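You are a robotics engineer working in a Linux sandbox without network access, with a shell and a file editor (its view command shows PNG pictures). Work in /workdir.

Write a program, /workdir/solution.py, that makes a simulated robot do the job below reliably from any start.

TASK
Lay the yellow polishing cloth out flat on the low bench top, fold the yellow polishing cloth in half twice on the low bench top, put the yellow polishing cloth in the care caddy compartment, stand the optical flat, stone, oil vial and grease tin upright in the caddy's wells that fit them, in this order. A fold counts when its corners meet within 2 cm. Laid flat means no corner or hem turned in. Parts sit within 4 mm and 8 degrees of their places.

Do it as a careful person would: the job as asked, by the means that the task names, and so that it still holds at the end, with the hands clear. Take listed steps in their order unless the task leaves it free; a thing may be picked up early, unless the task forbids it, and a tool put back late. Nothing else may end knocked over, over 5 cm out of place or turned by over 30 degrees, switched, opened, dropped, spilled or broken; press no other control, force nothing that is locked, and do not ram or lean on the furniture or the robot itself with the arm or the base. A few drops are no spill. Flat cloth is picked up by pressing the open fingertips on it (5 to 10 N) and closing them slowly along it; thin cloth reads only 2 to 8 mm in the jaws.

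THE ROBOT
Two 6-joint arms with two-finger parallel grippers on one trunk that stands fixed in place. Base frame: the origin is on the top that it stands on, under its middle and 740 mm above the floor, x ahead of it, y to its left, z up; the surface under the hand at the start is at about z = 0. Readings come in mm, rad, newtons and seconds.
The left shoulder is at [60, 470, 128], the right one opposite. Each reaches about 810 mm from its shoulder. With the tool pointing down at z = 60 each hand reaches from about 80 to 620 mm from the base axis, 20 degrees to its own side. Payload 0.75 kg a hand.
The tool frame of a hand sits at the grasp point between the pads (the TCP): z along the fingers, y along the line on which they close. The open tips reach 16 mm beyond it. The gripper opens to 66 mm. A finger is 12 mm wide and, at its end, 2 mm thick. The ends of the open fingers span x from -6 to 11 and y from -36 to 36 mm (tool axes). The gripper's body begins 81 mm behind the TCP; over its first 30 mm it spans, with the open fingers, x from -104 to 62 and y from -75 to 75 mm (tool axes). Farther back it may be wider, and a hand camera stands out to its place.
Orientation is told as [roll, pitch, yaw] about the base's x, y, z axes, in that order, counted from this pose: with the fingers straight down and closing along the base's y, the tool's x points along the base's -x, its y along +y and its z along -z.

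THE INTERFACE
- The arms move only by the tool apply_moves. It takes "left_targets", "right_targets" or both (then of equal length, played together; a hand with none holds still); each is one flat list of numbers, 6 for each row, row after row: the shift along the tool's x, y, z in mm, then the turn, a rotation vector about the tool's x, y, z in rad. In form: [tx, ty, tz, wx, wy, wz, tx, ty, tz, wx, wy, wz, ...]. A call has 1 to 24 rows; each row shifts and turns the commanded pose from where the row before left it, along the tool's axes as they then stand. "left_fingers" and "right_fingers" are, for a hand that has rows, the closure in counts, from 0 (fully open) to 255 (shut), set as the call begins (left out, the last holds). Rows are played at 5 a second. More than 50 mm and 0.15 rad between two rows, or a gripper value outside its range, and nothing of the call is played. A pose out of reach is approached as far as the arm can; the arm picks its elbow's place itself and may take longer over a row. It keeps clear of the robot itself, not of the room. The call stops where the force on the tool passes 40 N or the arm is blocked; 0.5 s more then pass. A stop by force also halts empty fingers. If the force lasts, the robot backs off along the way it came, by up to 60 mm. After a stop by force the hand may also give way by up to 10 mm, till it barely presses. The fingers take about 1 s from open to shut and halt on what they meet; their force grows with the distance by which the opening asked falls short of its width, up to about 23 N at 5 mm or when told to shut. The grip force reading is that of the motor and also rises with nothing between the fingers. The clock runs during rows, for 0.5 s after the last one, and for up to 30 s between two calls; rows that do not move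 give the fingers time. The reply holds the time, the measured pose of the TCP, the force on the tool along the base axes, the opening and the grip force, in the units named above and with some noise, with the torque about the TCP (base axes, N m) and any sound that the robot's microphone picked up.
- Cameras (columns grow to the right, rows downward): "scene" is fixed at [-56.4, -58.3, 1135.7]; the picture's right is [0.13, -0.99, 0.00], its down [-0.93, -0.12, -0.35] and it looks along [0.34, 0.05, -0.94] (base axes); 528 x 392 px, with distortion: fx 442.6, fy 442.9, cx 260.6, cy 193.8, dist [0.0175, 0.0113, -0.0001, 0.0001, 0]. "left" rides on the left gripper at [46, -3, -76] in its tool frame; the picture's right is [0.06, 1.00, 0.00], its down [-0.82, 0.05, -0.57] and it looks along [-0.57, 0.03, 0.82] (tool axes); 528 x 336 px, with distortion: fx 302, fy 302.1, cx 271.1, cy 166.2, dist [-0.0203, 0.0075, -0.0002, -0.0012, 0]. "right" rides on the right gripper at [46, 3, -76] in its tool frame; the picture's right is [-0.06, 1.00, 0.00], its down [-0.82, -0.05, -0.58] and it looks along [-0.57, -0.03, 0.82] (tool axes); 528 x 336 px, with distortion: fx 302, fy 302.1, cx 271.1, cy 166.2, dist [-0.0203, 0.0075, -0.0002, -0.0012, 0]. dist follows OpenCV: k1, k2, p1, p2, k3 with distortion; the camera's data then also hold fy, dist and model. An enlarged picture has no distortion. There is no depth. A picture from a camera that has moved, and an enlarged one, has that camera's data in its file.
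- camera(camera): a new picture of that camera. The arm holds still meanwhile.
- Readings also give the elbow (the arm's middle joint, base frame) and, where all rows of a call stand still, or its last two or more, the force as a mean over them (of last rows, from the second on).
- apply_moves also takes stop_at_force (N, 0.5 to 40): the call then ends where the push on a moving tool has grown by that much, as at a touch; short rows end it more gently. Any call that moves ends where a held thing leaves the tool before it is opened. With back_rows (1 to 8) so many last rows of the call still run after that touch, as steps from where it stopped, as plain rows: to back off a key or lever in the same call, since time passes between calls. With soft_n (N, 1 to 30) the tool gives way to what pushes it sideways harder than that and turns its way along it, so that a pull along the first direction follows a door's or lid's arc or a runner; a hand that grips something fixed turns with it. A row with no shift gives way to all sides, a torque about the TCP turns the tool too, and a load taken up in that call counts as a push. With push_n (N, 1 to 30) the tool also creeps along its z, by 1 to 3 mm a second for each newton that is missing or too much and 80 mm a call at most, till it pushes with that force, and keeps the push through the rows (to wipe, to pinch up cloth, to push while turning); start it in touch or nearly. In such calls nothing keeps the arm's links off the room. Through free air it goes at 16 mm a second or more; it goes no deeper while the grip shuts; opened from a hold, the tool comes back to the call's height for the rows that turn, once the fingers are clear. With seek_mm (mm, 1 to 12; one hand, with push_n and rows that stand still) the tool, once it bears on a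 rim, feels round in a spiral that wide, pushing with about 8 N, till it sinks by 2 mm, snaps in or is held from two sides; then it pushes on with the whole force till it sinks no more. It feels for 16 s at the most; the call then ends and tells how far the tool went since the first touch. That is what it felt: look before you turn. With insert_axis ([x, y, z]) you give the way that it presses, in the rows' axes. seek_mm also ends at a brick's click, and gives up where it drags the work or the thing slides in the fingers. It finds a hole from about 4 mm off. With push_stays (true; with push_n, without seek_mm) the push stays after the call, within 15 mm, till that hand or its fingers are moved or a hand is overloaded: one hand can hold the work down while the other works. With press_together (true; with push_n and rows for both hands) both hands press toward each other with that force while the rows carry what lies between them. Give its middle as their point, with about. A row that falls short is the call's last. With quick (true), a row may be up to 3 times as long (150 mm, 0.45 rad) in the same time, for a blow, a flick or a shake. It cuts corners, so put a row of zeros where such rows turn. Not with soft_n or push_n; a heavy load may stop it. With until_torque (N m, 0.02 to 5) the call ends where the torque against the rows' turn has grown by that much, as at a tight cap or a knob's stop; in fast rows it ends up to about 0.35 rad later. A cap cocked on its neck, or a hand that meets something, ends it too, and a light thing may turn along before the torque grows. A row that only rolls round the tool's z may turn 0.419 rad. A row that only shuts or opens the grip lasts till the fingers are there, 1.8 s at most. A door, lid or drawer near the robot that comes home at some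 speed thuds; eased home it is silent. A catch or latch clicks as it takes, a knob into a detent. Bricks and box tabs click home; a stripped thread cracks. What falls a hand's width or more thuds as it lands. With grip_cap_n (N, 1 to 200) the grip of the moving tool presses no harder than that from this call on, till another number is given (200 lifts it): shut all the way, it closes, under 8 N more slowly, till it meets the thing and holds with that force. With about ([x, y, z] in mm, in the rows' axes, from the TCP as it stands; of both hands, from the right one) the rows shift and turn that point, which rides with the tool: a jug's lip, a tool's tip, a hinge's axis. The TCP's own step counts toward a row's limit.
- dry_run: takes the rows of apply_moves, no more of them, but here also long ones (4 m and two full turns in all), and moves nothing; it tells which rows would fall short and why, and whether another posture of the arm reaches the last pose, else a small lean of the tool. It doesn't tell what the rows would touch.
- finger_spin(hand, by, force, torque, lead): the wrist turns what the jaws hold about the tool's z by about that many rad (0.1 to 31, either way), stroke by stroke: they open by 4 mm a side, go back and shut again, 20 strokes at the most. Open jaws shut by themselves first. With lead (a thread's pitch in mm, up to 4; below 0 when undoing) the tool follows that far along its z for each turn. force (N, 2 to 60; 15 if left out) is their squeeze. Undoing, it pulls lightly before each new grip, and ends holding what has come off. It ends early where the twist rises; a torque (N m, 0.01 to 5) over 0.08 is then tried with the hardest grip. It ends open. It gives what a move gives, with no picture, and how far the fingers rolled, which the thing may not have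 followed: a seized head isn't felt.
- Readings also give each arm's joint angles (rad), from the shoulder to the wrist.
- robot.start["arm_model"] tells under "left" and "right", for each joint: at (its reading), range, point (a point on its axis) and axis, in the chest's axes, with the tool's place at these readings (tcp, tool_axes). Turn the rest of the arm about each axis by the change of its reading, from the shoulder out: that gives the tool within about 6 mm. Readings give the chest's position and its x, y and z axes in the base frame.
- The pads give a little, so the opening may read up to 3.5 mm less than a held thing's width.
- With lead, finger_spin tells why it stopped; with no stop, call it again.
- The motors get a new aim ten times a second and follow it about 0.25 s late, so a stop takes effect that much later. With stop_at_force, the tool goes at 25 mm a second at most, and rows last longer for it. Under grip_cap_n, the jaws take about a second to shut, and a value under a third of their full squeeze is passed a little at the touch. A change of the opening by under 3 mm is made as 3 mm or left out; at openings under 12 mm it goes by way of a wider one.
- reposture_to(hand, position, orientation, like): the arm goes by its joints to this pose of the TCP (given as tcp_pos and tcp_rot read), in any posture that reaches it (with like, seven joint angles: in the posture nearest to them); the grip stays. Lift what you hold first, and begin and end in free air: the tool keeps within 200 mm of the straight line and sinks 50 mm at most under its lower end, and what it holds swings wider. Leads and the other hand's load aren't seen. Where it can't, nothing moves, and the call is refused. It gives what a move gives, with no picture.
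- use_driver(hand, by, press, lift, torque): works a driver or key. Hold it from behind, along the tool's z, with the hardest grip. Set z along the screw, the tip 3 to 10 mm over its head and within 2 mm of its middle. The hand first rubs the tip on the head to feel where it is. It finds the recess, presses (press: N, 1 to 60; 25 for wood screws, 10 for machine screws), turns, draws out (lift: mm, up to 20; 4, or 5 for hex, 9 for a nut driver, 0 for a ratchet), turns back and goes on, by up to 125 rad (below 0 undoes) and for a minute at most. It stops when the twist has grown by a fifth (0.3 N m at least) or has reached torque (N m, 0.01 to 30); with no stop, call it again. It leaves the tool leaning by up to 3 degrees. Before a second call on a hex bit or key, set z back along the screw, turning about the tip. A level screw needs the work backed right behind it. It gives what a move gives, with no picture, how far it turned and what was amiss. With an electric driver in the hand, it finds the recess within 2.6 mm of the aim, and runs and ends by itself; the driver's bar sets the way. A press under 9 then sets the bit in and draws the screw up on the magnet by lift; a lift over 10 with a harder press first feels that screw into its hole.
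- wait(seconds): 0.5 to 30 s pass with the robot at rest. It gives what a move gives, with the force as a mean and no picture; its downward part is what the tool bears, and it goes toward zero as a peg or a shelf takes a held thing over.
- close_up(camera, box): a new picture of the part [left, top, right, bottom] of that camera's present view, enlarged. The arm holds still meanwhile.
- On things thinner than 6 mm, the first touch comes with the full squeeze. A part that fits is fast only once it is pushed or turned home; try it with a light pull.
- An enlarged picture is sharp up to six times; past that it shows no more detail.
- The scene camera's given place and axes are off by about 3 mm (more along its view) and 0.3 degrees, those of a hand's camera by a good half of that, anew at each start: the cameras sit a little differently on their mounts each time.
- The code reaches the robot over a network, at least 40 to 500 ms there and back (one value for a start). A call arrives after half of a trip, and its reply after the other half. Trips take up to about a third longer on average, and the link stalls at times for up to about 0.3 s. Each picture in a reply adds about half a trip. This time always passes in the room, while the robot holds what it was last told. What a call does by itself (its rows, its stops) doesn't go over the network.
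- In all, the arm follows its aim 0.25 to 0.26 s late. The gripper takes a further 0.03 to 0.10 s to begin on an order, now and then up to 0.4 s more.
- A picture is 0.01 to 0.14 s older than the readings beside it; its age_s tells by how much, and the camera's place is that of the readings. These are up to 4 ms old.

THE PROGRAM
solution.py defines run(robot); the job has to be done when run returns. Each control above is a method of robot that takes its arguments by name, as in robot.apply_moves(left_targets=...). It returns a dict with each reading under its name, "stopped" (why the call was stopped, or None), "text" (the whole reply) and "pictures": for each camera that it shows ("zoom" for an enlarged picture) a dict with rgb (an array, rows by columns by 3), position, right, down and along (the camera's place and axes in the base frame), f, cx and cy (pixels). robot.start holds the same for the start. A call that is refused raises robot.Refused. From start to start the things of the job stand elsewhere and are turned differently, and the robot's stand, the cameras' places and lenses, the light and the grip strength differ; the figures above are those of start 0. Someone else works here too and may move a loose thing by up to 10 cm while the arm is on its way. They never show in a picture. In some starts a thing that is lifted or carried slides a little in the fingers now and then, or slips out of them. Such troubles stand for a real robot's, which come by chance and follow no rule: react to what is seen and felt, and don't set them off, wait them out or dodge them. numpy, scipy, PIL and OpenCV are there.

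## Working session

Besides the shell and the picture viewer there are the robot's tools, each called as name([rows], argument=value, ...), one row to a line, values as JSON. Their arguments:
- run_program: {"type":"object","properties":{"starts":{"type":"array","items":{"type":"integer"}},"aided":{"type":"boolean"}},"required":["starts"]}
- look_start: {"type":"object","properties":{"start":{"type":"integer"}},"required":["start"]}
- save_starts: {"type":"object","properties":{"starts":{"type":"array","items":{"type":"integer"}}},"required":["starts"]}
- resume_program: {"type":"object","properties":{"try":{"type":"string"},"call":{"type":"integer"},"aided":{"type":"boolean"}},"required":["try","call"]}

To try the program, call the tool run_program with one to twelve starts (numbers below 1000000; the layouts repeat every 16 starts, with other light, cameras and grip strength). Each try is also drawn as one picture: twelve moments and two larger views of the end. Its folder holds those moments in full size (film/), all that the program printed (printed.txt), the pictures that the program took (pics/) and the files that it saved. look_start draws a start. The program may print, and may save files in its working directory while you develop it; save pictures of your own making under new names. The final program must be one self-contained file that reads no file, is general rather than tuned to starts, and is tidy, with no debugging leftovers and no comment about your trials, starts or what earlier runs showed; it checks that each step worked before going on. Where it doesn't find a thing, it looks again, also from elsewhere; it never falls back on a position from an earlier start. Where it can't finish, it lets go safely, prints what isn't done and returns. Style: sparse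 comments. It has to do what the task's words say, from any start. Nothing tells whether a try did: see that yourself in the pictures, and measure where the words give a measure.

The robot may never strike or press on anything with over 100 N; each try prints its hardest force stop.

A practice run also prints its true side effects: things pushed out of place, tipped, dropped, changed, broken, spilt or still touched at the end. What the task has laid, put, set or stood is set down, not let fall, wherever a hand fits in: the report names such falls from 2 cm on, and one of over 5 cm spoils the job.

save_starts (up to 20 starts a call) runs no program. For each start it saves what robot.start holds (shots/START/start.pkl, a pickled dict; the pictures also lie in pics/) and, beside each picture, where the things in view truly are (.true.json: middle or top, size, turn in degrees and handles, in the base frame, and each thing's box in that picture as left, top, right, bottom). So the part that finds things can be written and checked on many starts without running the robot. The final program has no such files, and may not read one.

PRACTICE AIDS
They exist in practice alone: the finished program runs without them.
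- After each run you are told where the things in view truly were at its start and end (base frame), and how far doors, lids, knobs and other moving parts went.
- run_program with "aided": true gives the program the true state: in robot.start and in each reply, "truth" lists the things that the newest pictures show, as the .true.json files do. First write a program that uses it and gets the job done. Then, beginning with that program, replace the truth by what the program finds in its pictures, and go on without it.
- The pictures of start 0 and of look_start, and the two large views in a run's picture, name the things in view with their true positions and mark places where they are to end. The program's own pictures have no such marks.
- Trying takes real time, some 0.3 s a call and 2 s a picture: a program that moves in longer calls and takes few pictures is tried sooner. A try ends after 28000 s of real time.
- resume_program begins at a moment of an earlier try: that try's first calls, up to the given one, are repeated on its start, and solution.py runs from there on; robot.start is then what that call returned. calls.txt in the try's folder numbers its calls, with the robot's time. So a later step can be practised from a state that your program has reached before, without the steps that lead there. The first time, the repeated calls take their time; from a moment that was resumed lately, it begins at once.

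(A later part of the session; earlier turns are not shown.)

```bash
cd /workdir; cat src/20_see.py src/25_parts.py
```

```text
# ---------------------------------------------------------------- finding things

BENCH = Grid((0, -760), (720, 640), 4.0)
CADDY_HALF = vec(115, 150)
CADDY_TOP, CADDY_FLOOR = 22.0, 5.0
TRAY_MID, TRAY_HALF = vec(0, -35), 108.4
WELLS = {"flat": (vec(-84.1, 112), 23.3), "stone": (vec(-21.3, 112), vec(10.5, 26.5)),
         "vial": (vec(30.5, 112), 15.3), "tin": (vec(88.4, 112), 19.3)}


def white_of(view):
    """The bench top's colour in this picture."""
    top = BENCH.warp(view, view.rgb)[20:140, 70:320].reshape(-1, 3).astype(float)
    top = top[top.min(1) > 40]
    top = top[np.ptp(top, axis=1) < 0.3 * top.mean(1)]
    if len(top) < 30:
        return np.full(3, 200.0)
    return np.median(top[top.mean(1) >= np.percentile(top.mean(1), 40)], axis=0)


def colours(view):
    """Masks of the colours that the things have."""
    hue, sat, val = cv2.split(cv2.cvtColor((view.rgb / view.white).astype(np.float32), cv2.COLOR_RGB2HSV))
    band = lambda lo, hi: (hue - lo) % 360 < hi - lo
    return {"yellow": band(35, 66) & (sat > 0.42) & (val > 0.16),
            "wood": band(12, 35) & (sat > 0.3) & (sat < 0.7) & (val > 0.42),
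            "green": band(95, 175) & (sat > 0.18) & (val > 0.12)}


def rectangle(mid, half):
    return np.asarray(mid, float) + np.array([[-1, -1], [1, -1], [1, 1], [-1, 1]]) * half


def circle(mid, radius, count=32):
    a = np.linspace(0, 2 * math.pi, count, endpoint=False)
    return np.asarray(mid, float) + radius * np.c_[np.cos(a), np.sin(a)]


def level(P, z=0.0):
    P = np.asarray(P, float)
    return np.concatenate([P[..., :2], np.full(P.shape[:-1] + (1,), z)], -1)


def flat_pose(x, y, yaw, z=0.0):
    return pose(vec(x, y, z), turn([0, 0, yaw]))


def yaw_of(T):
    return bearing(T[:3, 0])


def along_outline(polygon, spacing=6.0, skip=3.0):
    """Points on a counter-clockwise polygon's sides, and the sides' outward normals."""
    points, normals = [], []
    for a, b in zip(polygon, np.roll(polygon, -1, 0)):
        d, length = unit(b - a), norm(b - a)
        marks = np.linspace(skip, length - skip, max(2, int(length / spacing))) if length > 3 * skip else [length / 2]
        points += [a + d * s for s in marks]
        normals += [(d[1], -d[0])] * len(marks)
    return np.array(points), np.array(normals)


def best_match(layers, reach, yaws):
    """The level pose at which painted patterns fit top views best; layers are (top view, paint(grid, pose))."""
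    n = math.ceil(reach / BENCH.cell)
    patch = Grid(-np.full(2, n * BENCH.cell), np.full(2, (n + 0.5) * BENCH.cell), BENCH.cell)
    best = (-np.inf, None)
    for yaw in yaws:
        T = flat_pose(0, 0, yaw)
        score = sum(cv2.filter2D(top, -1, paint(patch, T).astype(np.float32), borderType=cv2.BORDER_CONSTANT)
                    for top, paint in layers)
        _, most, _, cell = cv2.minMaxLoc(score)
        if most > best[0]:
            best = (most, flat_pose(*BENCH.to_world(cell), yaw))
    return best[0] * BENCH.cell ** 2, best[1]


def edge_offsets(view, uv, normals, reach, darker=False):
    """How far (px) along each normal the strongest edge lies, and how strong it is."""
    steps = np.arange(-reach - 1, reach + 1.01, 0.5)
    path = (uv[:, None] + normals[:, None] * steps[:, None]).astype(np.float32)
    profile = np.sqrt(cv2.remap(view.rgb.astype(np.float32, copy=False), path[..., 0], path[..., 1], cv2.INTER_LINEAR))
    slope = ndimage.gaussian_filter1d(profile, 1.6, axis=1, order=1)
    strength = (np.maximum(-slope.sum(2), 0) / 1.7 if darker else np.linalg.norm(slope, axis=2))[:, 1:-1]
    steps = steps[1:-1]
    i = np.argmax(strength * np.exp(-0.5 * (steps / reach) ** 2), axis=1).clip(1, len(steps) - 2)
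    a, b, c = (strength[np.arange(len(i)), i + k] for k in (-1, 0, 1))
    inside = ((path > 1) & (path < [view.w - 2, view.h - 2])).all((1, 2))
    peak = (b >= a) & (b >= c) & inside
    return steps[i] + 0.25 * ((a - c) / np.minimum(a - 2 * b + c, -1e-6)).clip(-2, 2), b * peak


def fit_edges(views, edges, x, spread, reaches, darker=False):
    """Moves the parameters x till edges(x, view) -> (points, tangents, shifts by x) lie on the pictures' edges.

    Returns them with the share of points that found their edge."""
    start, x, share = np.array(x, float), np.array(x, float), 0.0
    for reach in reaches:
        rows, misses, total = [], [], 0
        for view in views:
            P, N, shift = edges(x, view)
            uv = view.project(P)
            keep = view.shows(uv) & ((P - view.eye) @ view.T[:3, 2] > 20)
            if keep.sum() < 4:
                continue
            P, N, shift, uv = P[keep], N[keep], shift[keep], uv[keep]
            tangent = view.project(P + N) - uv
            n = tangent[:, ::-1] * [1, -1] / np.linalg.norm(tangent, axis=1, keepdims=True).clip(1e-6)
            scale = np.median(view.K[0, 0] / ((P - view.eye) @ view.T[:3, 2]))
            offset, strength = edge_offsets(view, uv, n, max(2.0, reach * scale), darker)
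            slopes = np.stack([((view.project(P + 0.01 * shift[:, k]) - uv) * n).sum(1) / 0.01
                               for k in range(len(x))], 1)
            good = strength > 0.12
            rows.append(slopes[good] / scale)
            misses.append(offset[good] / scale)
            total += len(P)
        if not rows or sum(map(len, misses)) < 8:
            return x, 0.0
        A, y, step = np.vstack(rows), np.concatenate(misses), np.zeros(len(x))
        for _ in range(6):
            w = 4 / (1 + ((y - A @ step) / max(0.4, reach / 4)) ** 2)
            step = np.linalg.solve(A.T @ (A * w[:, None]) + np.diag(1 / np.square(spread)),
                                   A.T @ (w * y) + (start - x) / np.square(spread))
        x += step
        share = (abs(y - A @ step) < 0.8).sum() / total
    return x, share


def well_outline(name):
    mid, size = WELLS[name]
    return rectangle(mid, size) if name == "stone" else circle(mid, size, 40)


def paint_caddy(grid, T, wood):
    place = lambda polygon: apply(T, level(polygon))
    holes = grid.fill(place(rectangle(TRAY_MID, TRAY_HALF)))
    for name in WELLS:
        grid.fill(place(well_outline(name)), holes)
    top = grid.fill(place(rectangle((0, 0), CADDY_HALF))) * (1.0 - holes)
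    return 3 * top - holes if wood else holes - top


def guess_caddy(view):
    masks = colours(view)
    layers = [(BENCH.warp(view, masks[c].astype(np.float32), CADDY_TOP), lambda g, T, w=c == "wood": paint_caddy(g, T, w))
              for c in ("wood", "green")]
    score, T = best_match(layers, 195, np.radians(np.arange(0, 360, 4)))
    return T if score > 20000 else None


def fit_rims(views, T, outlines, reaches, spread=(10, 10, 0.1)):
    """Fits the caddy's pose to the rims of these hollows."""
    P, N = (np.vstack(a) for a in zip(*(along_outline(o, 4.0, 2.0) for o in outlines)))
    P, D = level(P, CADDY_TOP), np.cross(UP, level(N))

    def edges(x, view):
        M = flat_pose(*x)
        Q = apply(M, P)
        return Q, D @ M[:3, :3].T, np.stack([Q * 0 + (1, 0, 0), Q * 0 + (0, 1, 0), np.cross(UP, Q - M[:3, 3])], 1)

    x, share = fit_edges(views, edges, [*T[:2, 3], yaw_of(T)], spread, reaches, darker=True)
    return flat_pose(*x), share


def fit_caddy(views, T, reaches=(9, 6, 3, 2, 1.5)):
    return fit_rims(views, T, [rectangle(TRAY_MID, TRAY_HALF)] + [well_outline(n) for n in WELLS], reaches)


class Outline:
    """The cloth's outline on the bench."""

    def __init__(self, view, z=2.0):
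        self.view, self.grid = view, Grid((-40, -760), (740, 640), 1.0)
        yellow = self.grid.warp(view, colours(view)["yellow"].astype(np.float32), z) > 0.5
        mask = cv2.morphologyEx(yellow.astype(np.uint8), cv2.MORPH_CLOSE, disc(2))
        contours = cv2.findContours(mask, cv2.RETR_EXTERNAL, cv2.CHAIN_APPROX_NONE)[0]
        contour = max(contours, key=cv2.contourArea, default=None)
        self.area = 0.0 if contour is None else cv2.contourArea(contour)
        if self.area < 500:
            return
        self.mask = cv2.drawContours(np.zeros_like(mask), [contour], 0, 1, -1)
        P = ndimage.gaussian_filter1d(self.grid.to_world(contour[:, 0]), 1.0, axis=0, mode="wrap")
        P = np.vstack([P, P[:1]])[::1 if cv2.contourArea(P.astype(np.float32), True) > 0 else -1]
        run = np.r_[0, np.cumsum(np.linalg.norm(np.diff(P, axis=0), axis=1))]
        self.points = np.c_[tuple(np.interp(np.arange(0, run[-1]), run, P[:, k]) for k in (0, 1))]
        self.mid = self.grid.to_world(np.argwhere(self.mask).mean(0)[::-1])

    def covers(self, P):
        return self.grid.sample(self.mask, P) > 0.5

    def angles(self, near, far):
        """The inner angle at each point, between the stretches from near to far mm on either side."""
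        a, b = (np.roll(self.points, k * far, 0) - np.roll(self.points, k * near, 0) for k in (-1, 1))
        return (np.arctan2(b[:, 1], b[:, 0]) - np.arctan2(a[:, 1], a[:, 0])) % (2 * math.pi), a, b

    def lying_flat(self):
        """Where the outline casts no shade, as a hem on the bench does not and a fold does."""
        along = np.roll(self.points, -4, 0) - np.roll(self.points, 4, 0)
        out = along[:, ::-1] * [1, -1] / np.linalg.norm(along, axis=1, keepdims=True).clip(1e-6)
        grey = (self.grid.warp(self.view, self.view.rgb) / self.view.white).mean(2).astype(np.float32)
        near = np.median([self.grid.sample(grey, self.points + out * d) for d in (4, 5, 6, 7)], axis=0)
        gap = cv2.distanceTransform(1 - self.mask, cv2.DIST_L2, 3)
        bare = ((gap > 16) & (gap < 50) & (grey > 0.7)).astype(np.float32)
        bench = cv2.blur(grey * bare, (81, 81)) / (cv2.blur(bare, (81, 81)) + 1e-6)
        shade = 1 - near / self.grid.sample(bench, self.points).clip(0.5)
        return np.clip((0.14 - ndimage.median_filter(shade, 15, mode="wrap")) / 0.08, 0, 1)

    def hem(self, i, way, flat):
        """The stretch of outline that runs straight and flat from point i."""
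        order = (i + way * np.arange(min(len(self.points) // 2, 335))) % len(self.points)
        P, flat, end = self.points[order], flat[order], 30
        for k in range(30, len(P), 3):
            d = unit(P[k] - P[0])
            if abs((P[:k] - P[0]) @ [d[1], -d[0]]).max() > 5.0 + 0.025 * k:
                break
            if flat[:k].mean() > 0.6 and (flat[k - 20:k].mean() > 0.5 or k > 270):
                end = k
        return P[:end]

    def tips(self):
        """The outline's convex corners, with how much (0 to 1) each looks like one of the cloth's own."""
        close, wide = self.angles(0, 9)[0], self.angles(0, 24)[0]
        sides, a, _ = self.angles(5, 30)
        bend, flat, found = close + wide, self.lying_flat(), []
        for i in np.flatnonzero((bend == ndimage.minimum_filter1d(bend, 41, mode="wrap")) & (wide < 2.5)):
            lying = [flat[(i + way * np.arange(4, 34)) % len(flat)].mean() for way in (1, -1)]
            doubt = 2.5 * abs(sides[i] - math.pi / 2) + 3.3 * max(close[i], 1.5) - 0.9 * min(lying) - 2.1 * max(lying)
            own = 1 / (1 + math.exp(doubt - 5.5))
            found.append({"at": self.points[i], "angle": sides[i], "own": own,
                          "inward": turn([0, 0, sides[i] / 2])[:2, :2] @ unit(a[i]),
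                          "hems": {way: self.hem(i, way, flat) for way in (1, -1)}})
        return found

    def quadrangle(self):
        """The corners where the outline's four sides meet, and how far the cloth stays away from each."""
        box = cv2.boxPoints(cv2.minAreaRect(self.points.astype(np.float32))).astype(float)
        lines = []
        for a, b in zip(box, np.roll(box, -1, 0)):
            d, length = unit(b - a), norm(b - a)
            s, off = (self.points - a) @ d, abs((self.points - a) @ [d[1], -d[0]])
            side = self.points[(s > 0.15 * length) & (s < 0.85 * length) & (off < 30)]
            line = cv2.fitLine(side.astype(np.float32), cv2.DIST_HUBER, 1.0, 0.01, 0.001).ravel() if len(side) > 20 else (*d, *a)
            lines.append(np.cross([line[2], line[3], 1.0], [line[2] + line[0], line[3] + line[1], 1.0]))
        meet = np.cross(np.roll(lines, 1, 0), lines)
        corners = meet[:, :2] / np.where(abs(meet[:, 2:]) > 0.1, meet[:, 2:], 0.1)
        return corners, np.linalg.norm(self.points - corners[:, None], axis=2).min(1)

    def hold_near(self, tip, toward, span):
        """Where fingers span mm apart, closing across the direction toward, find cloth near this tip."""
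        side, offsets = vec(-toward[1], toward[0]), np.arange(-90.0, 91.0)
        for inset in range(20, 80, 2):
            line = tip + inset * toward + offsets[:, None] * side
            room = ndimage.minimum_filter1d(self.covers(line).astype(np.uint8), int(span) + 4) > 0
            room &= abs(offsets) < span / 2
            if room.any():
                return line[room][np.argmin(abs(offsets[room]))]
        return tip + 40 * toward


def low_rays(view, near):
    """Rays to the lowest tips of the hanging cloth, the lowest first; near is a point about under it."""
    mask = cv2.morphologyEx(colours(view)["yellow"].astype(np.uint8), cv2.MORPH_OPEN, np.ones((2, 2), np.uint8))
    contours = cv2.findContours(mask, cv2.RETR_EXTERNAL, cv2.CHAIN_APPROX_NONE)[0]
    uv = max(contours, key=cv2.contourArea, default=np.zeros((0, 1, 2)))[:, 0].astype(float)
    if len(uv) < 120:
        return []
    rays, ahead = view.rays(ndimage.gaussian_filter1d(uv, 1.5, axis=0, mode="wrap")), unit(at(near - view.eye, 0))
    P = view.eye + rays * ((near - view.eye) @ ahead / (rays @ ahead))[:, None]
    z = P[:, 2]
    low = np.flatnonzero((z == ndimage.minimum_filter1d(z, 41, mode="wrap")) & (z < z.min() + 45))
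    return [(view.eye, P[i]) for i in low[np.argsort(z[low])]]


def crossing(a, b):
    """Where two rays, each given by two points, pass closest, and by how much they miss."""
    u, v = unit(a[1] - a[0]), unit(b[1] - b[0])
    s, t = np.linalg.lstsq(np.c_[u, -v], b[0] - a[0], rcond=None)[0]
    p, q = a[0] + s * u, b[0] + t * v
    return (p + q) / 2, norm(p - q)


# ---------------------------------------------------------------- finding the parts

PARTS = ("flat", "stone", "vial", "tin")
HALF = {"flat": vec(22, 22, 16), "stone": vec(9, 25, 17), "vial": vec(14, 14, 36), "tin": vec(18, 18, 18)}
BOARD_HALF = vec(130, 40, 9)
# Coloured bands: colour, radius, lower and upper end, and whether each end's face shows that colour.
BANDS = {"flat": [("dark", 21.4, -15.4, 15.4, True, True)], "stone": [("red", None, -17.0, 17.0, True, True)],
         "vial": [("blue", 13.8, -14.5, 9.8, False, False), ("yellow", 8.5, 20.8, 35.3, False, True)],
         "tin": [("green", 18.0, -2.0, 17.0, False, True)]}
SLIDE, SLIDE_AND_TILT = np.eye(6)[[0, 1, 5]], np.eye(6)


def tint(view, colour):
    """How much (0 to 1) each pixel has of this colour."""
    r, g, b = cv2.split(cv2.GaussianBlur((view.rgb / view.white).astype(np.float32), (0, 0), 0.6))
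    value, lo, hi = {"red": (np.minimum(r - g, r - 2 * g + b) / (r + 0.05), 0.1, 0.36),
                     "green": ((g - np.maximum(r, b)) / (g + 0.05), 0.06, 0.33),
                     "blue": ((b - np.maximum(r, g)) / (b + 0.05), 0.12, 0.42),
                     "yellow": ((np.minimum(r, g) - b) / (r + 0.05), 0.18, 0.52),
                     "dark": (-np.log((r + g + b) / 3 + 0.02), 0.25, 2.0)}[colour]
    return np.clip((value - lo) / (hi - lo), 0, 1)


def layers_of(name, views):
    """One picture for each view and band, bright where the band's colour is."""
    layers = []
    for view in views:
        for band in BANDS[name]:
            layer = copy.copy(view)
            layer.band, layer.tint, layer.rgb_seen = band, tint(view, band[0]), view.rgb
            layer.rgb = np.dstack([255 * layer.tint ** 2] * 3)
            layers.append(layer)
    return layers


def rim_of(name, band, eye):
    """Points, tangents and outward directions of a band's outline as seen from eye, in the part's frame."""
    _, radius, low, high, *faces = band
    pieces, marks = [], np.linspace(0.1, 0.9, 7)[:, None]
    if radius is None:
        half = HALF[name] - 0.4
        for k, (s, t) in ((k, st) for k in range(3) for st in ((1, 1), (1, -1), (-1, 1), (-1, -1))):
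            run, a, b = np.roll(np.eye(3), -k, 0) * [[1], [s], [t]]
            if (eye @ a > half @ abs(a)) != (eye @ b > half @ abs(b)):
                pieces.append(((a + b + run * (2 * marks - 1)) * half, run, a + b))
    else:
        toward, spread = bearing(eye), math.acos(min(1.0, radius / max(norm(eye[:2]), 1e-6)))
        for s in (-1, 1) if spread > 0.3 else ():
            out = heading(toward + s * spread)
            pieces.append((radius * out + UP * (low + (high - low) * marks), UP, out))
        for z, sign, coloured in zip((low, high), (-1, 1), faces):
            behind = coloured and sign * (eye[2] - z) > 0
            a = np.linspace(-0.93, 0.93, 14) * (math.pi - spread if behind else spread) + toward + math.pi * behind
            out = np.c_[np.cos(a), np.sin(a), 0 * a]
            pieces.append((radius * out + z * UP, np.cross(UP, out), out if behind else sign * UP))
    P, D, out = (np.vstack([np.broadcast_to(piece[k], piece[0].shape) for piece in pieces]) for k in range(3))
    return P, D * np.where((np.cross(D, out) * (eye - P)).sum(1) > 0, 1, -1)[:, None]


def contrasts(name, layers, T, shifts, reach):
    """How well (0 to 1) the part's outline follows its colour's edges, at this pose moved by each shift."""
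    total, count = 0.0, 0
    for layer in layers:
        P, D = rim_of(name, layer.band, apply(inv(T), layer.eye))
        P, D = apply(T, P), D @ T[:3, :3].T
        uv = layer.project(P)
        keep = layer.shows(uv)
        if keep.any():
            n = (layer.project(P + D) - uv)[keep, ::-1] * [1, -1]
            n *= max(1.5, reach * layer.scale(T[:3, 3])) / np.linalg.norm(n, axis=1, keepdims=True).clip(1e-6)
            moves = layer.project(T[:3, 3] + shifts) - layer.project(T[:3, 3])
            inner, outer = (cv2.remap(layer.tint, (uv[keep] + s * n + moves[:, None]).astype(np.float32), None,
                                      cv2.INTER_LINEAR, borderMode=cv2.BORDER_REPLICATE) for s in (-1, 1))
            total = total + np.clip((inner - outer) / (0.17 if name == "flat" else 0.6), -0.5, 1).sum(1)
            count += keep.sum()
    return np.zeros(len(shifts)) + total / max(count, 30)


def contrast(name, layers, T):
    return contrasts(name, layers, T, np.zeros((1, 3)), 1.2)[0]


def refine(name, layers, T, reaches, free):
    """Fits the part's pose; the rows of free are the shifts and turns that it may make."""
    def moved(x):
        x = x @ free
        return pose(T[:3, 3] + x[:3], turn(x[3:]) @ T[:3, :3])

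    def edges(x, layer):
        M = moved(x)
        P, D = rim_of(name, layer.band, apply(inv(M), layer.eye))
        P = P @ M[:3, :3].T
        return P + M[:3, 3], D @ M[:3, :3].T, free[:, :3] + np.cross(free[:, 3:], P[:, None])

    return moved(fit_edges(layers, edges, np.zeros(len(free)), abs(free) @ [15, 15, 15, 0.5, 0.5, 0.5], reaches, darker=True)[0])


def blob_score(name, layers, P):
    """How much the pictures show a patch of the part's colour and size, clear of its surround, at these points."""
    total, seen = 0.0, 0.0
    for layer in layers:
        size = {"dark": 20.0, "red": 19.0, "green": 16.0, "blue": 14.0, "yellow": 9.0}[layer.band[0]] * layer.scale(P.mean(0))
        image = layer.tint
        if name == "flat":
            glare = (layer.rgb_seen > np.minimum(1.1 * layer.white, 235)).all(2).astype(np.uint8)
            image = np.maximum(np.clip(1.75 * image - 0.2, 0, 1), cv2.dilate(cv2.morphologyEx(glare, cv2.MORPH_OPEN, disc(size / 5)), disc(size / 6)))
        image = cv2.GaussianBlur(image, (0, 0), 0.4 * size)
        uv = layer.project(P)
        samples = [ndimage.map_coordinates(image, (uv + d).T[::-1], order=1, mode="nearest")
                   for d in np.vstack([(0, 0), circle((0, 0), 2.1 * size, 10)])]
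        ring = np.sort(samples[1:], axis=0)
        weight = layer.shows(uv) * (0.4 if layer.band[0] == "yellow" else 1.0)
        total, seen = total + weight * (samples[0] - (ring[-3] + ring.mean(0)) / 2), seen + weight
    return total / np.maximum(seen, 0.75 * np.max(seen) + 1e-6)


def hull_of(name):
    half = HALF[name]
    rim = rectangle((0, 0), half[:2]) if name == "stone" else circle((0, 0), half[0], 16)
    return np.vstack([level(rim, -half[2]), level(rim, half[2])])


def height_of(name, R):
    """How far the part reaches below its middle when turned so."""
    if name == "stone":
        return abs(R[2]) @ HALF[name]
    return HALF[name][0] * norm(R[2, :2]) + HALF[name][2] * abs(R[2, 2])


def postures(name):
    """Ways in which the part may rest squarely, and ways in which it may lean."""
    def spun(tilts, count, full=math.pi):
        return [turn([0, 0, full * k / count]) @ turn(np.radians([*t, 0])) for t in tilts for k in range(count)]

    if name == "stone":
        return spun([(0, 0), (0, 90), (90, 0)], 18), spun([(0, 45), (0, -45), (40, 0), (-40, 0)], 6)
    if name == "flat":
        return spun([(0, 0)], 1) + spun([(0, 90)], 18), spun([(0, 30), (0, 60)], 10, 2 * math.pi)
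    return (spun([(0, 0), (0, 180)], 1) + spun([(0, 90)], 36, 2 * math.pi),
            spun([(0, 35), (0, 65), (0, 120)], 10, 2 * math.pi))


def fit_part(name, views, near, floors=(0.0, 2 * BOARD_HALF[2])):
    """The pose of the part that the first view shows about at near, and how well it fits all the views."""
    layers, ray = layers_of(name, views), near - views[0].eye
    band = UP * sum(BANDS[name][0][2:4]) / 2
    shifts = level(Grid((-18, -18), (19, 19), 1.5).points().reshape(-1, 2))
    resting, leaning_ways = postures(name)
    kinds = [([(R, floor + height_of(name, R)) for R in resting for floor in floors], SLIDE, 0.1)]
    if len(views) > 1:
        kinds.append(([(R, z) for R in leaning_ways for z in (22.0, 28.0, 34.0)], SLIDE_AND_TILT, 0.0))
    fits = []
    for ways, free, bonus in kinds:
        trials = []
        for R, z in ways:
            T = pose(near - R @ band + (z + (R @ band)[2] - near[2]) * ray / ray[2], R)
            scores = contrasts(name, layers, T, shifts, 2.0)
            trials.append((scores.max(), shifted(T, shifts[scores.argmax()])))
        for _, T in sorted(trials, key=lambda trial: -trial[0])[:5]:
            T = refine(name, layers, T, (2.5, 2, 1.5) if free is SLIDE else (5, 4, 3, 2, 1.5), free)
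            fits.append((contrast(name, layers, T), bonus, T))
    quality, _, T = max(fits, key=lambda fit: fit[0] + fit[1])
    return T, quality


def glass_up(views, T):
    """Above 0 if the flat's glass is at its upper end, below 0 if at the other, 0 if no picture tells."""
    votes = 0.0
    for view, end in ((v, e) for v in views for e in (1, -1)):
        facing = unit(view.eye - apply(T, 15.5 * end * UP)) @ T[:3, 2] * end
        rings = [view.project(apply(T, level(circle((0, 0), r, 24), 15.5 * end))) for r in (13.0, 19.6)]
        shown = view.shows(rings[0]) & view.shows(rings[1])
        if facing > 0.25 and shown.sum() >= 12:
            inner, rim = (ndimage.map_coordinates(view.rgb[..., 1] + 8.0, uv[shown].T[::-1], order=1) for uv in rings)
            votes += end * facing * np.clip(np.median(np.log(inner / rim)) - 0.055, -0.05, 0.1)
    return votes


def spots_of(name, views, allowed, count=4):
    """The likeliest places of the part among the allowed cells of the bench, each with the view that shows it best."""
    P = level(BENCH.points()[allowed], 25.0)
    score, best = np.zeros(BENCH.shape), np.zeros((len(views), len(P)))
    for k, view in enumerate(views):
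        shown = ((P - view.eye) @ view.T[:3, 2] > 60) & view.shows(view.project(P))
        if shown.any():
            best[k, shown] = blob_score(name, layers_of(name, [view]), P[shown])
    score[allowed] = best.max(0)
    peaks = np.flatnonzero(((score == ndimage.maximum_filter(score, 11)) & (score > 0.03))[allowed])
    return [(P[i], views[best[:, i].argmax()]) for i in peaks[np.argsort(-score[allowed][peaks])][:count]]


def paint_board(grid, T):
    inner, outer = (grid.fill(apply(T, level(rectangle((0, 0), BOARD_HALF[:2] + d)))) for d in (0, 24))
    return 2.0 * inner - outer


def guess_board(view):
    r, g, b = cv2.split(cv2.blur((view.rgb / view.white).astype(np.float32), (3, 3)))
    slate = ((b - r) / (g + 0.05) > 0.05) & (g > 0.42) & (g < 0.82)
    top = BENCH.warp(view, slate.astype(np.float32) - 0.3 * (g > 0.82), 2 * BOARD_HALF[2]).astype(np.float32)
    top *= BENCH.points()[..., 0] > 40
    score, T = best_match([(top, paint_board)], 165, np.radians(np.arange(0, 180, 4)))
    return T if score > 8000 else None


def fit_board(views, T, reaches=(10, 6, 3, 2)):
    P, N = along_outline(rectangle((0, 0), BOARD_HALF[:2]), 4.0, 10.0)

    def edges(x, view):
        M = flat_pose(*x)
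        out = level(N) @ M[:3, :3].T
        Q = apply(M, level(P))
        Q[:, 2] = 2 * BOARD_HALF[2] * (((view.eye - Q) * out).sum(1) < 0)
        return Q, np.cross(UP, out), np.stack([Q * 0 + (1, 0, 0), Q * 0 + (0, 1, 0), np.cross(UP, Q - M[:3, 3])], 1)

    x, share = fit_edges(views, edges, [*T[:2, 3], yaw_of(T)], (10, 10, 0.1), reaches, darker=True)
    return flat_pose(*x), share
```

```bash
cd /workdir; cat src/30_job.py src/50_parts.py
```

```text
# ---------------------------------------------------------------- the bench and the caddy

MAP = Grid((-80, -800), (720, 640), 2.0)
BODY = np.array([[x, y, z] for x in np.linspace(-104, 62, 7) for y in np.linspace(-75, 75, 7) for z in (-81, -111)])

SURVEY = {"left": [(400, 170, -0.2, (0, 0)), (260, 60, -1.6, (0.1, -0.3)), (200, 120, -0.4, (-0.2, 0.1)),
                   (420, 150, -2.2, (0, 0)), (330, 230, -1.0, (0, 0)), (300, 40, 0.5, (0, -0.2))],
          "right": [(190, -110, 1.6, (0, 0)), (270, 50, 0.3, (0.1, 0.4)), (290, -30, 2.2, (0.3, 0.1)),
                    (400, -90, 1.2, (0, 0)), (300, -380, -0.4, (0, 0)), (330, 0, 1.0, (0.2, 0.3))]}


def hand_points(T, opening):
    """Points on the fingers and the gripper's body."""
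    depth = np.array([0, 8, 16, 28, 45, 70.0])
    fingers = [[x + 0.12 * d * np.sign(x), s * (opening / 2 + t * (2 + 0.42 * d)), FINGER_END[2] - d]
               for d in depth for x in (-6, 11) for s in (-1, 1) for t in (0, 1)]
    return apply(T, fingers), apply(T, BODY)


def gap_over(heights, P, most=21.0):
    """About how far these points stay from the things on a height map."""
    for gap in np.arange(0.0, most, 3.0):
        cells = MAP.to_cell(P[:, None, :2] + circle((0, 0), gap, 8)).round().astype(int)
        tops = heights[cells[..., 1].clip(0, MAP.shape[0] - 1), cells[..., 0].clip(0, MAP.shape[1] - 1)]
        if ((tops > 0) & (tops + gap > P[:, 2:])).any():
            return gap - 1.5
    return most


def clearance(heights, T, opening):
    fingers, body = hand_points(T, opening)
    return min(gap_over(heights, np.vstack([fingers, body])), body[:, 2].min())


def hands_apart(A, B):
    """The gap between the bodies of two grippers."""
    gaps = []
    for D in (inv(A) @ B, inv(B) @ A):
        P = apply(D, BODY)
        gaps.append(np.linalg.norm(P - np.clip(P, (-104, -75, -200), (62, 75, -81)), axis=1).min())
    return min(gaps)


def ease(arm, poses):
    """How comfortably the arm takes all these poses; below 0 it may not."""
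    margin = min(arm.margin(T) for T in poses)
    return min(margin, 0.05 + 0.2 * margin, 0.11)


class Bench:
    def __init__(self, rig):
        self.rig = rig
        self.caddy, self.board, self.parts = None, None, {}

    def overview(self):
        self.rig.park()
        self.rig.scene = self.rig.picture("scene")
        return self.rig.scene

    def calibrate(self):
        """Maps the bench's grain, and learns from it how each arm's readings err."""
        rig = self.rig
        rig.white = self.overview().white
        rig.speckles = Speckles(rig.tiles((60, -470), (620, 540)), Grid((0, -560), (680, 600)))
        for hand in HANDS:
            sighted, fixes = False, 0
            for x, y, yaw, lean in SURVEY[hand]:
                rig.travel({hand: pose(vec(x, y, 130), pointing_down(yaw, lean))}, fingers={hand: FULL_OPEN})
                sighted = sighted or rig.sight_fingers(hand)
                fixes += rig.look(hand).fixed
                log(hand, sighted, fixes, rig.mount_error[hand])
                if fixes >= 3 and sighted:
                    break
            if not fixes:
                raise Failed("the %s hand's camera finds no bearings on the bench" % hand)
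            rig.park(hand)

    def find_caddy(self):
        rig = self.rig
        guess = guess_caddy(self.overview())
        if guess is not None:
            T, share = fit_caddy([rig.zoom(apply(guess, level(rectangle((0, 0), CADDY_HALF + 15), CADDY_TOP)))], guess)
            log("caddy", T[:2, 3], math.degrees(yaw_of(T)), share)
            if share > 0.35:
                self.caddy = T
                return T
        raise Failed("the caddy is not to be seen")

    def heights(self, *without):
        """A map of how high things stand on the bench."""
        things = [(circle((0, 0), 55), 900.0)]
        for arm in self.rig.arm.values():
            things += [(circle(arm.shoulder[:2], 122), 20.0), (circle(arm.shoulder[:2], 80), 190.0)]
        for T, half, top in ((self.board, BOARD_HALF[:2], 2 * BOARD_HALF[2]), (self.caddy, CADDY_HALF, CADDY_TOP)):
            if T is not None and not (T is self.caddy and "caddy" in without):
                things.append((apply(T, level(rectangle((0, 0), half))), top))
        for name, T in self.parts.items():
            if name not in without:
                P = apply(T, hull_of(name))
                things.append((cv2.convexHull(P[:, :2].astype(np.float32))[:, 0], P[:, 2].max()))
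        return np.max([MAP.fill(polygon) * np.float32(top) for polygon, top in things], axis=0)

    def room(self, *without):
        """A map of how far each place is from things, and from the end of the work area."""
        P = MAP.points()
        free = (self.heights(*without) == 0) & (P[..., 0] < 590) & (P[..., 1] < 530)
        return cv2.distanceTransform(free.astype(np.uint8), cv2.DIST_L2, 5) * MAP.cell

    def floors(self, P):
        """The heights at which a part near this place may rest."""
        near = lambda T, half: T is not None and (abs(apply(inv(T), P)[:2]) < half + 25).all()
        if near(self.caddy, CADDY_HALF):
            return CADDY_FLOOR, CADDY_TOP, 0.0
        return (0.0, 2 * BOARD_HALF[2]) if self.board is None or near(self.board, BOARD_HALF[:2]) else (0.0,)

    def spots(self, name, views):
        """Places where the pictures seem to show a part, each with the picture that shows it best."""
        P = BENCH.points()
        allowed = (P[..., 0] < 680) & (P[..., 1] < 600) & (np.linalg.norm(P, axis=2) > 70)
        for arm in self.rig.arm.values():
            allowed &= np.linalg.norm(P - arm.shoulder[:2], axis=2) > 120
        for spot, view in spots_of(name, views, allowed):
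            T, quality = fit_part(name, [view], spot, self.floors(spot))
            log("  spot", name, T[:3, 3], round(quality, 2))
            if quality > 0.45:
                yield spot, view, T, quality

    def survey(self):
        """Finds the board and the parts about it."""
        guess = guess_board(self.overview())
        mid = vec(260, 340) if guess is None else guess[:2, 3]
        views = self.rig.tiles(mid - (160, 220), mid + (160, 200))
        self.board = None if guess is None else fit_board(views, guess)[0]
        for name in PARTS:
            for _, _, T, quality in self.spots(name, views):
                if quality > 0.55:
                    self.parts[name] = T
                    break

    def hitches(self):
        """Stretches of wall that the fingers can grip, as (middle, outward bearing, thickness) in the caddy's frame."""
        wall = CADDY_HALF[0] - TRAY_HALF
        for s in np.arange(-84.0, 85.0, 12.0):
            yield vec(s, wall / 2 - CADDY_HALF[1]), -math.pi / 2, wall
            for side in (-1, 1):
                yield vec(side * (CADDY_HALF[0] - wall / 2), TRAY_MID[1] + s), math.pi / 2 * (1 - side), wall
        for mid, size in WELLS.values():
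            rim = mid[1] + np.max(size)
            yield vec(mid[0], (rim + CADDY_HALF[1]) / 2), math.pi / 2, CADDY_HALF[1] - rim

    def plan_tow(self, start, goal):
        way, best = unit(goal[:2, 3] - start[:2, 3]), (-np.inf,)
        for mid, outward, wall in self.hitches():
            pull = unit(start[:2, :2] @ mid) @ way
            if abs(pull) < 0.9:
                continue
            for hand, side, lean in ((h, s, k) for h in HANDS for s in (-1, 1) for k in np.arange(-0.6, 0.61, 0.15)):
                grip = tip_pose(at(mid, CADDY_TOP - 10), leaning(outward + side * math.pi / 2, lean))
                poses = [start @ grip, shifted(start @ grip, 50 * UP), goal @ grip, shifted(goal @ grip, 50 * UP)]
                comfort = ease(self.rig.arm[hand], poses)
                score = 5 * comfort - math.acos(abs(pull)) + 0.3 * (pull > 0) - 0.2 * abs(lean)
                if comfort > 0 and score > best[0]:
                    best = (score, hand, grip, wall)
        return best[1:]

    def slide_caddy(self, goal, within=12.0):
        rig = self.rig
        for _ in range(5):
            start = self.caddy
            if norm(goal[:2, 3] - start[:2, 3]) < within:
                return
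            for share in (1.0, 0.75, 0.5, 0.25):
                end = between(start, goal, share)
                plan = self.plan_tow(start, end)
                if plan:
                    break
            else:
                break
            hand, grip, wall = plan
            opening = wall + 16
            rig.travel({hand: shifted(start @ grip, 55 * UP)}, fingers={hand: FULL_OPEN})
            view = rig.look(hand)
            seen, share = fit_caddy([view], start, (5, 3, 2))
            log("tow", hand, grip[:3, 3], seen[:2, 3] - start[:2, 3], share)
            if share > 0.3 and norm(seen[:2, 3] - start[:2, 3]) < 8:
                T = start @ grip
                rig.lower({hand: T}, (30, 17, 0), fingers={hand: opening})
                rig.grip({hand: 0}, 3)
                log("  grip", rig.width(hand), wall, rig.where(hand)[:3, 3] - T[:3, 3])
                if abs(rig.width(hand) - wall) < 5:
                    stop = rig.follow({hand: [end @ grip]}, 16)
                    log("  towed", stop, rig.where(hand)[:3, 3] - (end @ grip)[:3, 3], rig.force(hand), rig.width(hand))
                    rig.follow({hand: [end @ grip]}, 16)
                rig.grip({hand: opening}, 3)
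                rig.follow({hand: [shifted(rig.where(hand), 50 * UP)]}, 20)
            self.find_caddy()
        if norm(goal[:2, 3] - self.caddy[:2, 3]) > 3 * within:
            raise Failed("the caddy could not be slid")


# ---------------------------------------------------------------- standing the parts in their wells

STAGE = vec(275, 0)
HOVER = 55.0
LEANS = np.arange(-0.675, 0.91, 0.075)


def backed(T, by):
    return shifted(T, -by * T[:3, 2])


def is_upright(T):
    return T[2, 2] > 0.97


def grasps(name, T):
    """Poses that grip the part with a level closing line, each with the part's width there and a drawback."""
    half, axis = HALF[name], T[:3, 2]
    if name == "stone":
        lines = [(T[:3, k], 2 * half[k], 0.1 * k) for k in range(3) if abs(T[2, k]) < 0.2]
    elif abs(axis[2]) > 0.97:
        lines = [(heading(a), 2 * half[0], 0.0) for a in np.radians(np.arange(0, 180, 15))]
    else:
        lines = [(np.cross(axis, UP), 2 * half[0], 0.0)]
        lines += [(axis, 2 * half[2], 1.0)] * int(abs(axis[2]) < 0.1 and name != "vial")
    for (line, width, drawback), side, lean in itertools.product(lines, (1, -1), LEANS[1::2] if is_upright(T) else LEANS):
        R = leaning(bearing(line) + side * math.pi / 2, lean)
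        if is_upright(T):
            tip = T[:3, 3] + UP * (max(20.0, half[2]) - half[2] + 6 * math.cos(lean)) + 6 * R[:, 2]
        else:
            tip = T[:3, 3] + R[:, 2] * min(8.0, (height_of(name, T[:3, :3]) - 3 - 5 * abs(math.sin(lean))) / math.cos(lean))
        yield tip_pose(tip, R), width, drawback + 0.5 * abs(lean)


def hide(view, points):
    outline = cv2.convexHull(view.project(points).clip(-2000, 2000).round().astype(np.int32))
    view.hidden = view.hidden | (cv2.dilate(cv2.fillConvexPoly(np.zeros(view.hidden.shape, np.uint8), outline, 1), disc(5)) > 0)


def sight(name, view, T, shifts, free):
    """Finds the part anew near where it was; returns its pose and how well it fits."""
    layers = layers_of(name, [view])
    T = shifted(T, shifts[(contrasts(name, layers, T, shifts, 1.5) - 0.004 * np.linalg.norm(shifts, axis=1)).argmax()])
    T = refine(name, layers, T, (3, 2, 1.5, 1), free)
    return T, contrast(name, layers, T)


class Parts:
    def __init__(self, bench):
        self.bench, self.rig = bench, bench.rig
        self.random, self.whim = np.random.default_rng(0), 0.0

    def well(self, name, yaw=0.0):
        return self.bench.caddy @ flat_pose(*WELLS[name][0], yaw, CADDY_FLOOR + HALF[name][2])

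    def zoom(self, P, half):
        return self.rig.zoom(np.vstack([level(rectangle(P[:2], half), z) for z in (0, 80)]))

    def viewpoints(self, P):
        """The hand that can look at this place from two sides, and its poses for that."""
        heights = self.bench.heights()
        for hand in sorted(HANDS, key=lambda h: norm((P - self.rig.arm[h].shoulder)[:2])):
            arm = self.rig.arm[hand]
            poses = [stretch_to(arm, at(P - 55 * heading(yaw), 112), pointing_down(yaw)) for yaw in np.radians(np.arange(0, 360, 15))]
            poses = [T for T in poses if ease(arm, [T]) > 0.04 and norm((T[:3, 3] - arm.shoulder)[:2]) > 195
                     and clearance(heights, T, FULL_OPEN) > 8]
            if poses:
                off = self.whim * self.random.normal()
                return hand, [min(poses, key=lambda T: abs(arm.inverse(T)[0][5] - roll - off)) for roll in (-1.1, 1.1)]
        return None, []

    def find(self, name):
        """Looks for the part where it was and then everywhere, and fits its pose from three sides."""
        bench, rig = self.bench, self.rig
        bench.overview()
        last = bench.parts.pop(name, None)
        searches = [] if last is None else [lambda: [self.zoom(last[:3, 3], 70)],
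                                            lambda: rig.tiles(last[:2, 3] - 150, last[:2, 3] + 150, 260)]
        for search in searches + [lambda: rig.tiles((40, -700), (660, 580), 300)]:
            for spot, view, T, _ in list(bench.spots(name, search())):
                hand, poses = self.viewpoints(spot)
                views = [view]
                for pose_ in poses:
                    rig.travel({hand: pose_}, 128, fingers={hand: FULL_OPEN})
                    views.append(rig.look(hand))
                T, quality = fit_part(name, views, spot, bench.floors(spot))
                log(" found", name, T[:3, 3], T[:3, 2].round(2).tolist(), round(quality, 2), [v.fixed for v in views[1:]])
                dbg_part(rig, name, views, T)
                if quality > 0.5:
                    bench.parts[name] = self.top_up(name, T, views)
                    return bench.parts[name]
            bench.overview()
        raise Failed("the %s is not to be seen" % name)

    def top_up(self, name, T, views):
        """Settles which end is the top, for parts whose outline does not tell."""
        if name in ("flat", "stone"):
            board = self.bench.board
            away = 0.0 if board is None else unit(at(board[:3, :3] @ (apply(inv(board), T[:3, 3]) / BOARD_HALF ** 2), 0)) @ T[:3, 2]
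            glass = glass_up(views, T) if name == "flat" else 0.0
            log("  top", round(glass, 3), round(away, 2))
            if 100 * glass + 2 * T[2, 2] + 0.5 * away < 0:
                return T @ pose(0, turn([0, math.pi, 0]))
        return T

    def rating(self, hand, T, width, heights):
        """How well the hand gets to this grip, or None if it does not."""
        arm, hover = self.rig.arm[hand], backed(T, HOVER)
        comfort = ease(arm, [T, hover, shifted(T, 60 * UP)])
        if comfort <= 0:
            return None
        gap = min(clearance(heights, T, min(width + 16, FULL_OPEN)), clearance(heights, hover, FULL_OPEN) + 3)
        if gap > 1:
            return 5 * comfort + min(gap, 14) / 14 - 0.1 * abs(arm.inverse(T)[0][5]) + self.whim * self.random.random()

    def best_move(self, name, hands, goals, heights, steady=False):
        """The hand, grip, width and goal with which the part is best taken and set down."""
        T, around, picks, best = self.bench.parts[name], self.bench.heights(name), [], (-np.inf,)
        for hand, (grip, width, drawback) in itertools.product(hands, list(grasps(name, T))):
            tilted = [(goal @ inv(T) @ grip)[2, :3] for goal in goals[:1]]
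            if not goals or abs(tilted[0][1]) > 0.2 or tilted[0][2] > (-0.9 if steady else -0.55):
                continue
            rating = self.rating(hand, grip, width, around)
            if rating is not None:
                picks.append((rating - drawback, hand, grip, width))
        for score, hand, grip, width in sorted(picks, key=lambda pick: -pick[0])[:16]:
            for goal in goals:
                place = goal @ inv(T) @ grip
                rating = self.rating(hand, place, width - 6, heights)
                if rating is not None and score + rating - 0.5 * math.acos(min(1.0, -place[2, 2])) > best[0]:
                    best = (score + rating - 0.5 * math.acos(min(1.0, -place[2, 2])), hand, grip, width, goal)
        return best[1:]

    def plan_seating(self, name):
        if not is_upright(self.bench.parts[name]):
            return None
        yaws = np.radians(np.arange(0, 360, 180 if name == "stone" else 15))
        return self.best_move(name, HANDS, [self.well(name, yaw) for yaw in yaws], self.bench.heights(name, "caddy"), True)

    def plan_staging(self, name):
        """A move to the free middle of the bench that stands the part up, or else lays it there more handily."""
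        T, P = self.bench.parts[name], MAP.points()
        score = np.minimum(self.bench.room(name), 130) - 0.4 * np.linalg.norm(P - STAGE - 60 * self.whim * self.random.normal(size=2), axis=2)
        spot = P[np.unravel_index(score.argmax(), score.shape)]
        tilt = math.acos(np.clip(T[2, 2], -1, 1))
        across = T[:3, 1] if tilt > 2.9 else unit(np.cross(T[:3, 2], UP))
        for by in (tilt, 0.0) if tilt < 1.85 else (tilt - math.pi / 2, 0.0):
            R = turn(across * by) @ T[:3, :3]
            goals = [pose(at(spot, height_of(name, R)), turn(yaw * UP) @ R) for yaw in np.radians(np.arange(0, 360, 20))]
            plan = self.best_move(name, HANDS, goals, self.bench.heights(name))
            if plan:
                return plan
        raise Failed("the %s cannot be gripped where it is" % name)

    def holds(self, hand, width):
        return abs(self.rig.width(hand) - width + 1.5) < 4.5

    def take(self, name, hand, grip, width):
        """Grips the part; returns where it sits in the hand, or None if it was not where it had been seen."""
        rig, T = self.rig, self.bench.parts[name]
        rig.park(other(hand))
        rig.travel({hand: backed(grip, HOVER)}, 140, fingers={hand: FULL_OPEN})
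        view = rig.look(hand)
        seen, quality = sight(name, view, T, level(Grid((-8, -8), (9, 9)).points().reshape(-1, 2)), SLIDE)
        log("  hover", seen[:3, 3] - T[:3, 3], round(math.degrees(norm(turn_of(seen[:3, :3] @ T[:3, :3].T)))), round(quality, 2), view.fixed)
        dbg_part(rig, name, [view], seen)
        if quality < 0.45:
            return None
        grip = seen @ inv(T) @ grip
        opening = min(width + 16, FULL_OPEN)
        if not rig.lower({hand: grip}, (36, 18, 7, 0), -grip[:3, 2], fingers={hand: opening}):
            rig.grip({hand: 0}, 5)
            log("  grip", rig.width(hand), width, rig.where(hand)[:3, 3] - grip[:3, 3])
            if self.holds(hand, width):
                held = inv(rig.where(hand)) @ seen
                held[1, 3] = 0.0
                return held
        self.release(hand, opening)
        return None

    def release(self, hand, opening):
        rig = self.rig
        rig.grip({hand: min(opening, FULL_OPEN)}, 3)
        rig.follow({hand: [rig.within_reach(hand, shifted(backed(rig.where(hand), HOVER), 12 * UP))]}, 14)

    def carry(self, name, hand, held, goal):
        """Brings the part to the goal, as low as the things on the way allow."""
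        rig, heights, hull = self.rig, self.bench.heights(name), apply(held, hull_of(name))
        end = goal @ inv(held)
        for height in np.arange(max(rig.where(hand)[2, 3] + 20, end[2, 3]), 200, 12):
            way = rig.route({hand: end}, height)[hand][:-1]
            marks = [between(A, B, s) for A, B in zip(way, way[1:]) for s in (0, 0.25, 0.5, 0.75)]
            if all(clearance(heights, T, rig.width(hand)) > 7 and gap_over(heights, apply(T, hull), 12) > 7
                   and apply(T, hull)[:, 2].min() > 10 for T in marks):
                break
        log("  carry", height)
        rig.follow({hand: way[:1]}, 14)
        try:
            rig.travel({hand: end}, height, 28)
        except Failed:
            if rig.width(hand) > 8:
                raise

    def in_hand(self, name, hand, held):
        """Looks at the part in the hand; returns the picture and where the part sits now."""
        view = self.rig.look(hand)
        T = self.rig.where(hand)
        x, y, z = T[:3, :3].T
        shifts = Grid((-9, -9), (10, 10)).points().reshape(-1, 2) @ np.array([x, z])
        seen, quality = sight(name, view, T @ held, shifts, np.array([[*x, 0, 0, 0], [*z, 0, 0, 0], [0, 0, 0, *y]]))
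        D = inv(T) @ seen
        log("  held", (D - held)[:3, 3], round(math.degrees(turn_of(D[:3, :3] @ held[:3, :3].T)[1]), 1), round(quality, 2), view.fixed, self.rig.width(hand))
        dbg_part(self.rig, name, [view], seen)
        return view, inv(T) @ seen if quality > 0.5 else held

    def set_down(self, name, hand, held, width, goal):
        rig = self.rig
        self.carry(name, hand, held, shifted(goal, 22 * UP))
        if self.holds(hand, width):
            held = self.in_hand(name, hand, held)[1]
            rig.lower({hand: goal @ inv(held)}, (12, 4, 0, -1))
            log("  down", (rig.where(hand) @ held - goal)[:3, 3])
        self.bench.parts[name] = goal
        self.release(hand, width + 20)

    def insert(self, name, hand, held, width, goal):
        """Puts the part in its well, which it finds from the hand; returns whether it went down to the floor."""
        rig, bench, depth = self.rig, self.bench, CADDY_TOP - CADDY_FLOOR
        self.carry(name, hand, held, shifted(goal, (depth + 20) * UP))
        if not self.holds(hand, width):
            return False
        view, held = self.in_hand(name, hand, held)
        for other_name, T in {**bench.parts, name: rig.where(hand) @ held}.items():
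            if norm(T[:3, 3] - goal[:3, 3]) < 200:
                hide(view, apply(T, hull_of(other_name)))
        caddy, share = fit_caddy([view], bench.caddy, (5, 3, 2, 1.2))
        seen = caddy @ inv(bench.caddy) @ goal
        log("  well", (seen - goal)[:3, 3], round(math.degrees(yaw_of(caddy) - yaw_of(bench.caddy)), 1), round(share, 2))
        dbg_caddy(view, caddy)
        if share > 0.3 and norm((seen - goal)[:3, 3]) < 9:
            T = seen @ inv(held)
            rig.lower({hand: T}, (depth + 12, depth + 7, depth + 3))
            log("  above", (rig.where(hand) - T)[:3, 3])
            sunk = lambda: (rig.where(hand) - T)[2, 3] < 6
            down = (-T[2, :3]).tolist()
            rig.play({hand: [None] * 12}, push_n=4, insert_axis=down)
            log("  pushed", (rig.where(hand) - T)[:3, 3])
            if not sunk():
                rig.play({hand: [None] * 5}, push_n=8, seek_mm=4, insert_axis=down)
                log("  sought", (rig.where(hand) - T)[:3, 3], rig.state["text"][:200])
            if sunk():
                bench.parts[name] = goal
                self.release(hand, width + 8)
                return True
        rig.follow({hand: [shifted(rig.where(hand), 40 * UP)]}, 14)
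        if self.holds(hand, width):
            self.set_down(name, hand, held, width, self.taken_from)
        return False

    def seated(self, name):
        """Whether the scene camera shows the part upright on its well's floor."""
        self.rig.park()
        well = self.well(name)
        T, quality = sight(name, self.zoom(well[:3, 3], 50), well, np.zeros((1, 3)), SLIDE)
        log(" seated", name, (T - well)[:3, 3], round(quality, 2))
        return quality > 0.45 and norm((T - well)[:3, 3]) < 4

    def seat(self, name):
        bench, staged = self.bench, False
        for attempt in range(9):
            self.whim = min(0.2 * max(attempt - 2, 0), 0.8)
            if not staged:
                self.find(name)
            plan = self.plan_seating(name)
            if plan:
                bench.find_caddy()
                plan = self.plan_seating(name)
            hand, grip, width, goal = plan or self.plan_staging(name)
            log(" move", name, hand, bool(plan), tip_of(grip), grip[:3, 2].round(2).tolist(), goal[:3, 3], "t", self.rig.state["time_s"])
            self.taken_from, staged = bench.parts[name], False
            held = self.take(name, hand, grip, width)
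            if held is None:
                continue
            if not plan:
                self.set_down(name, hand, held, width, goal)
                staged = is_upright(goal)
            elif self.insert(name, hand, held, width, goal) and self.seated(name):
                return
        raise Failed("the %s is not in its well" % name)
```

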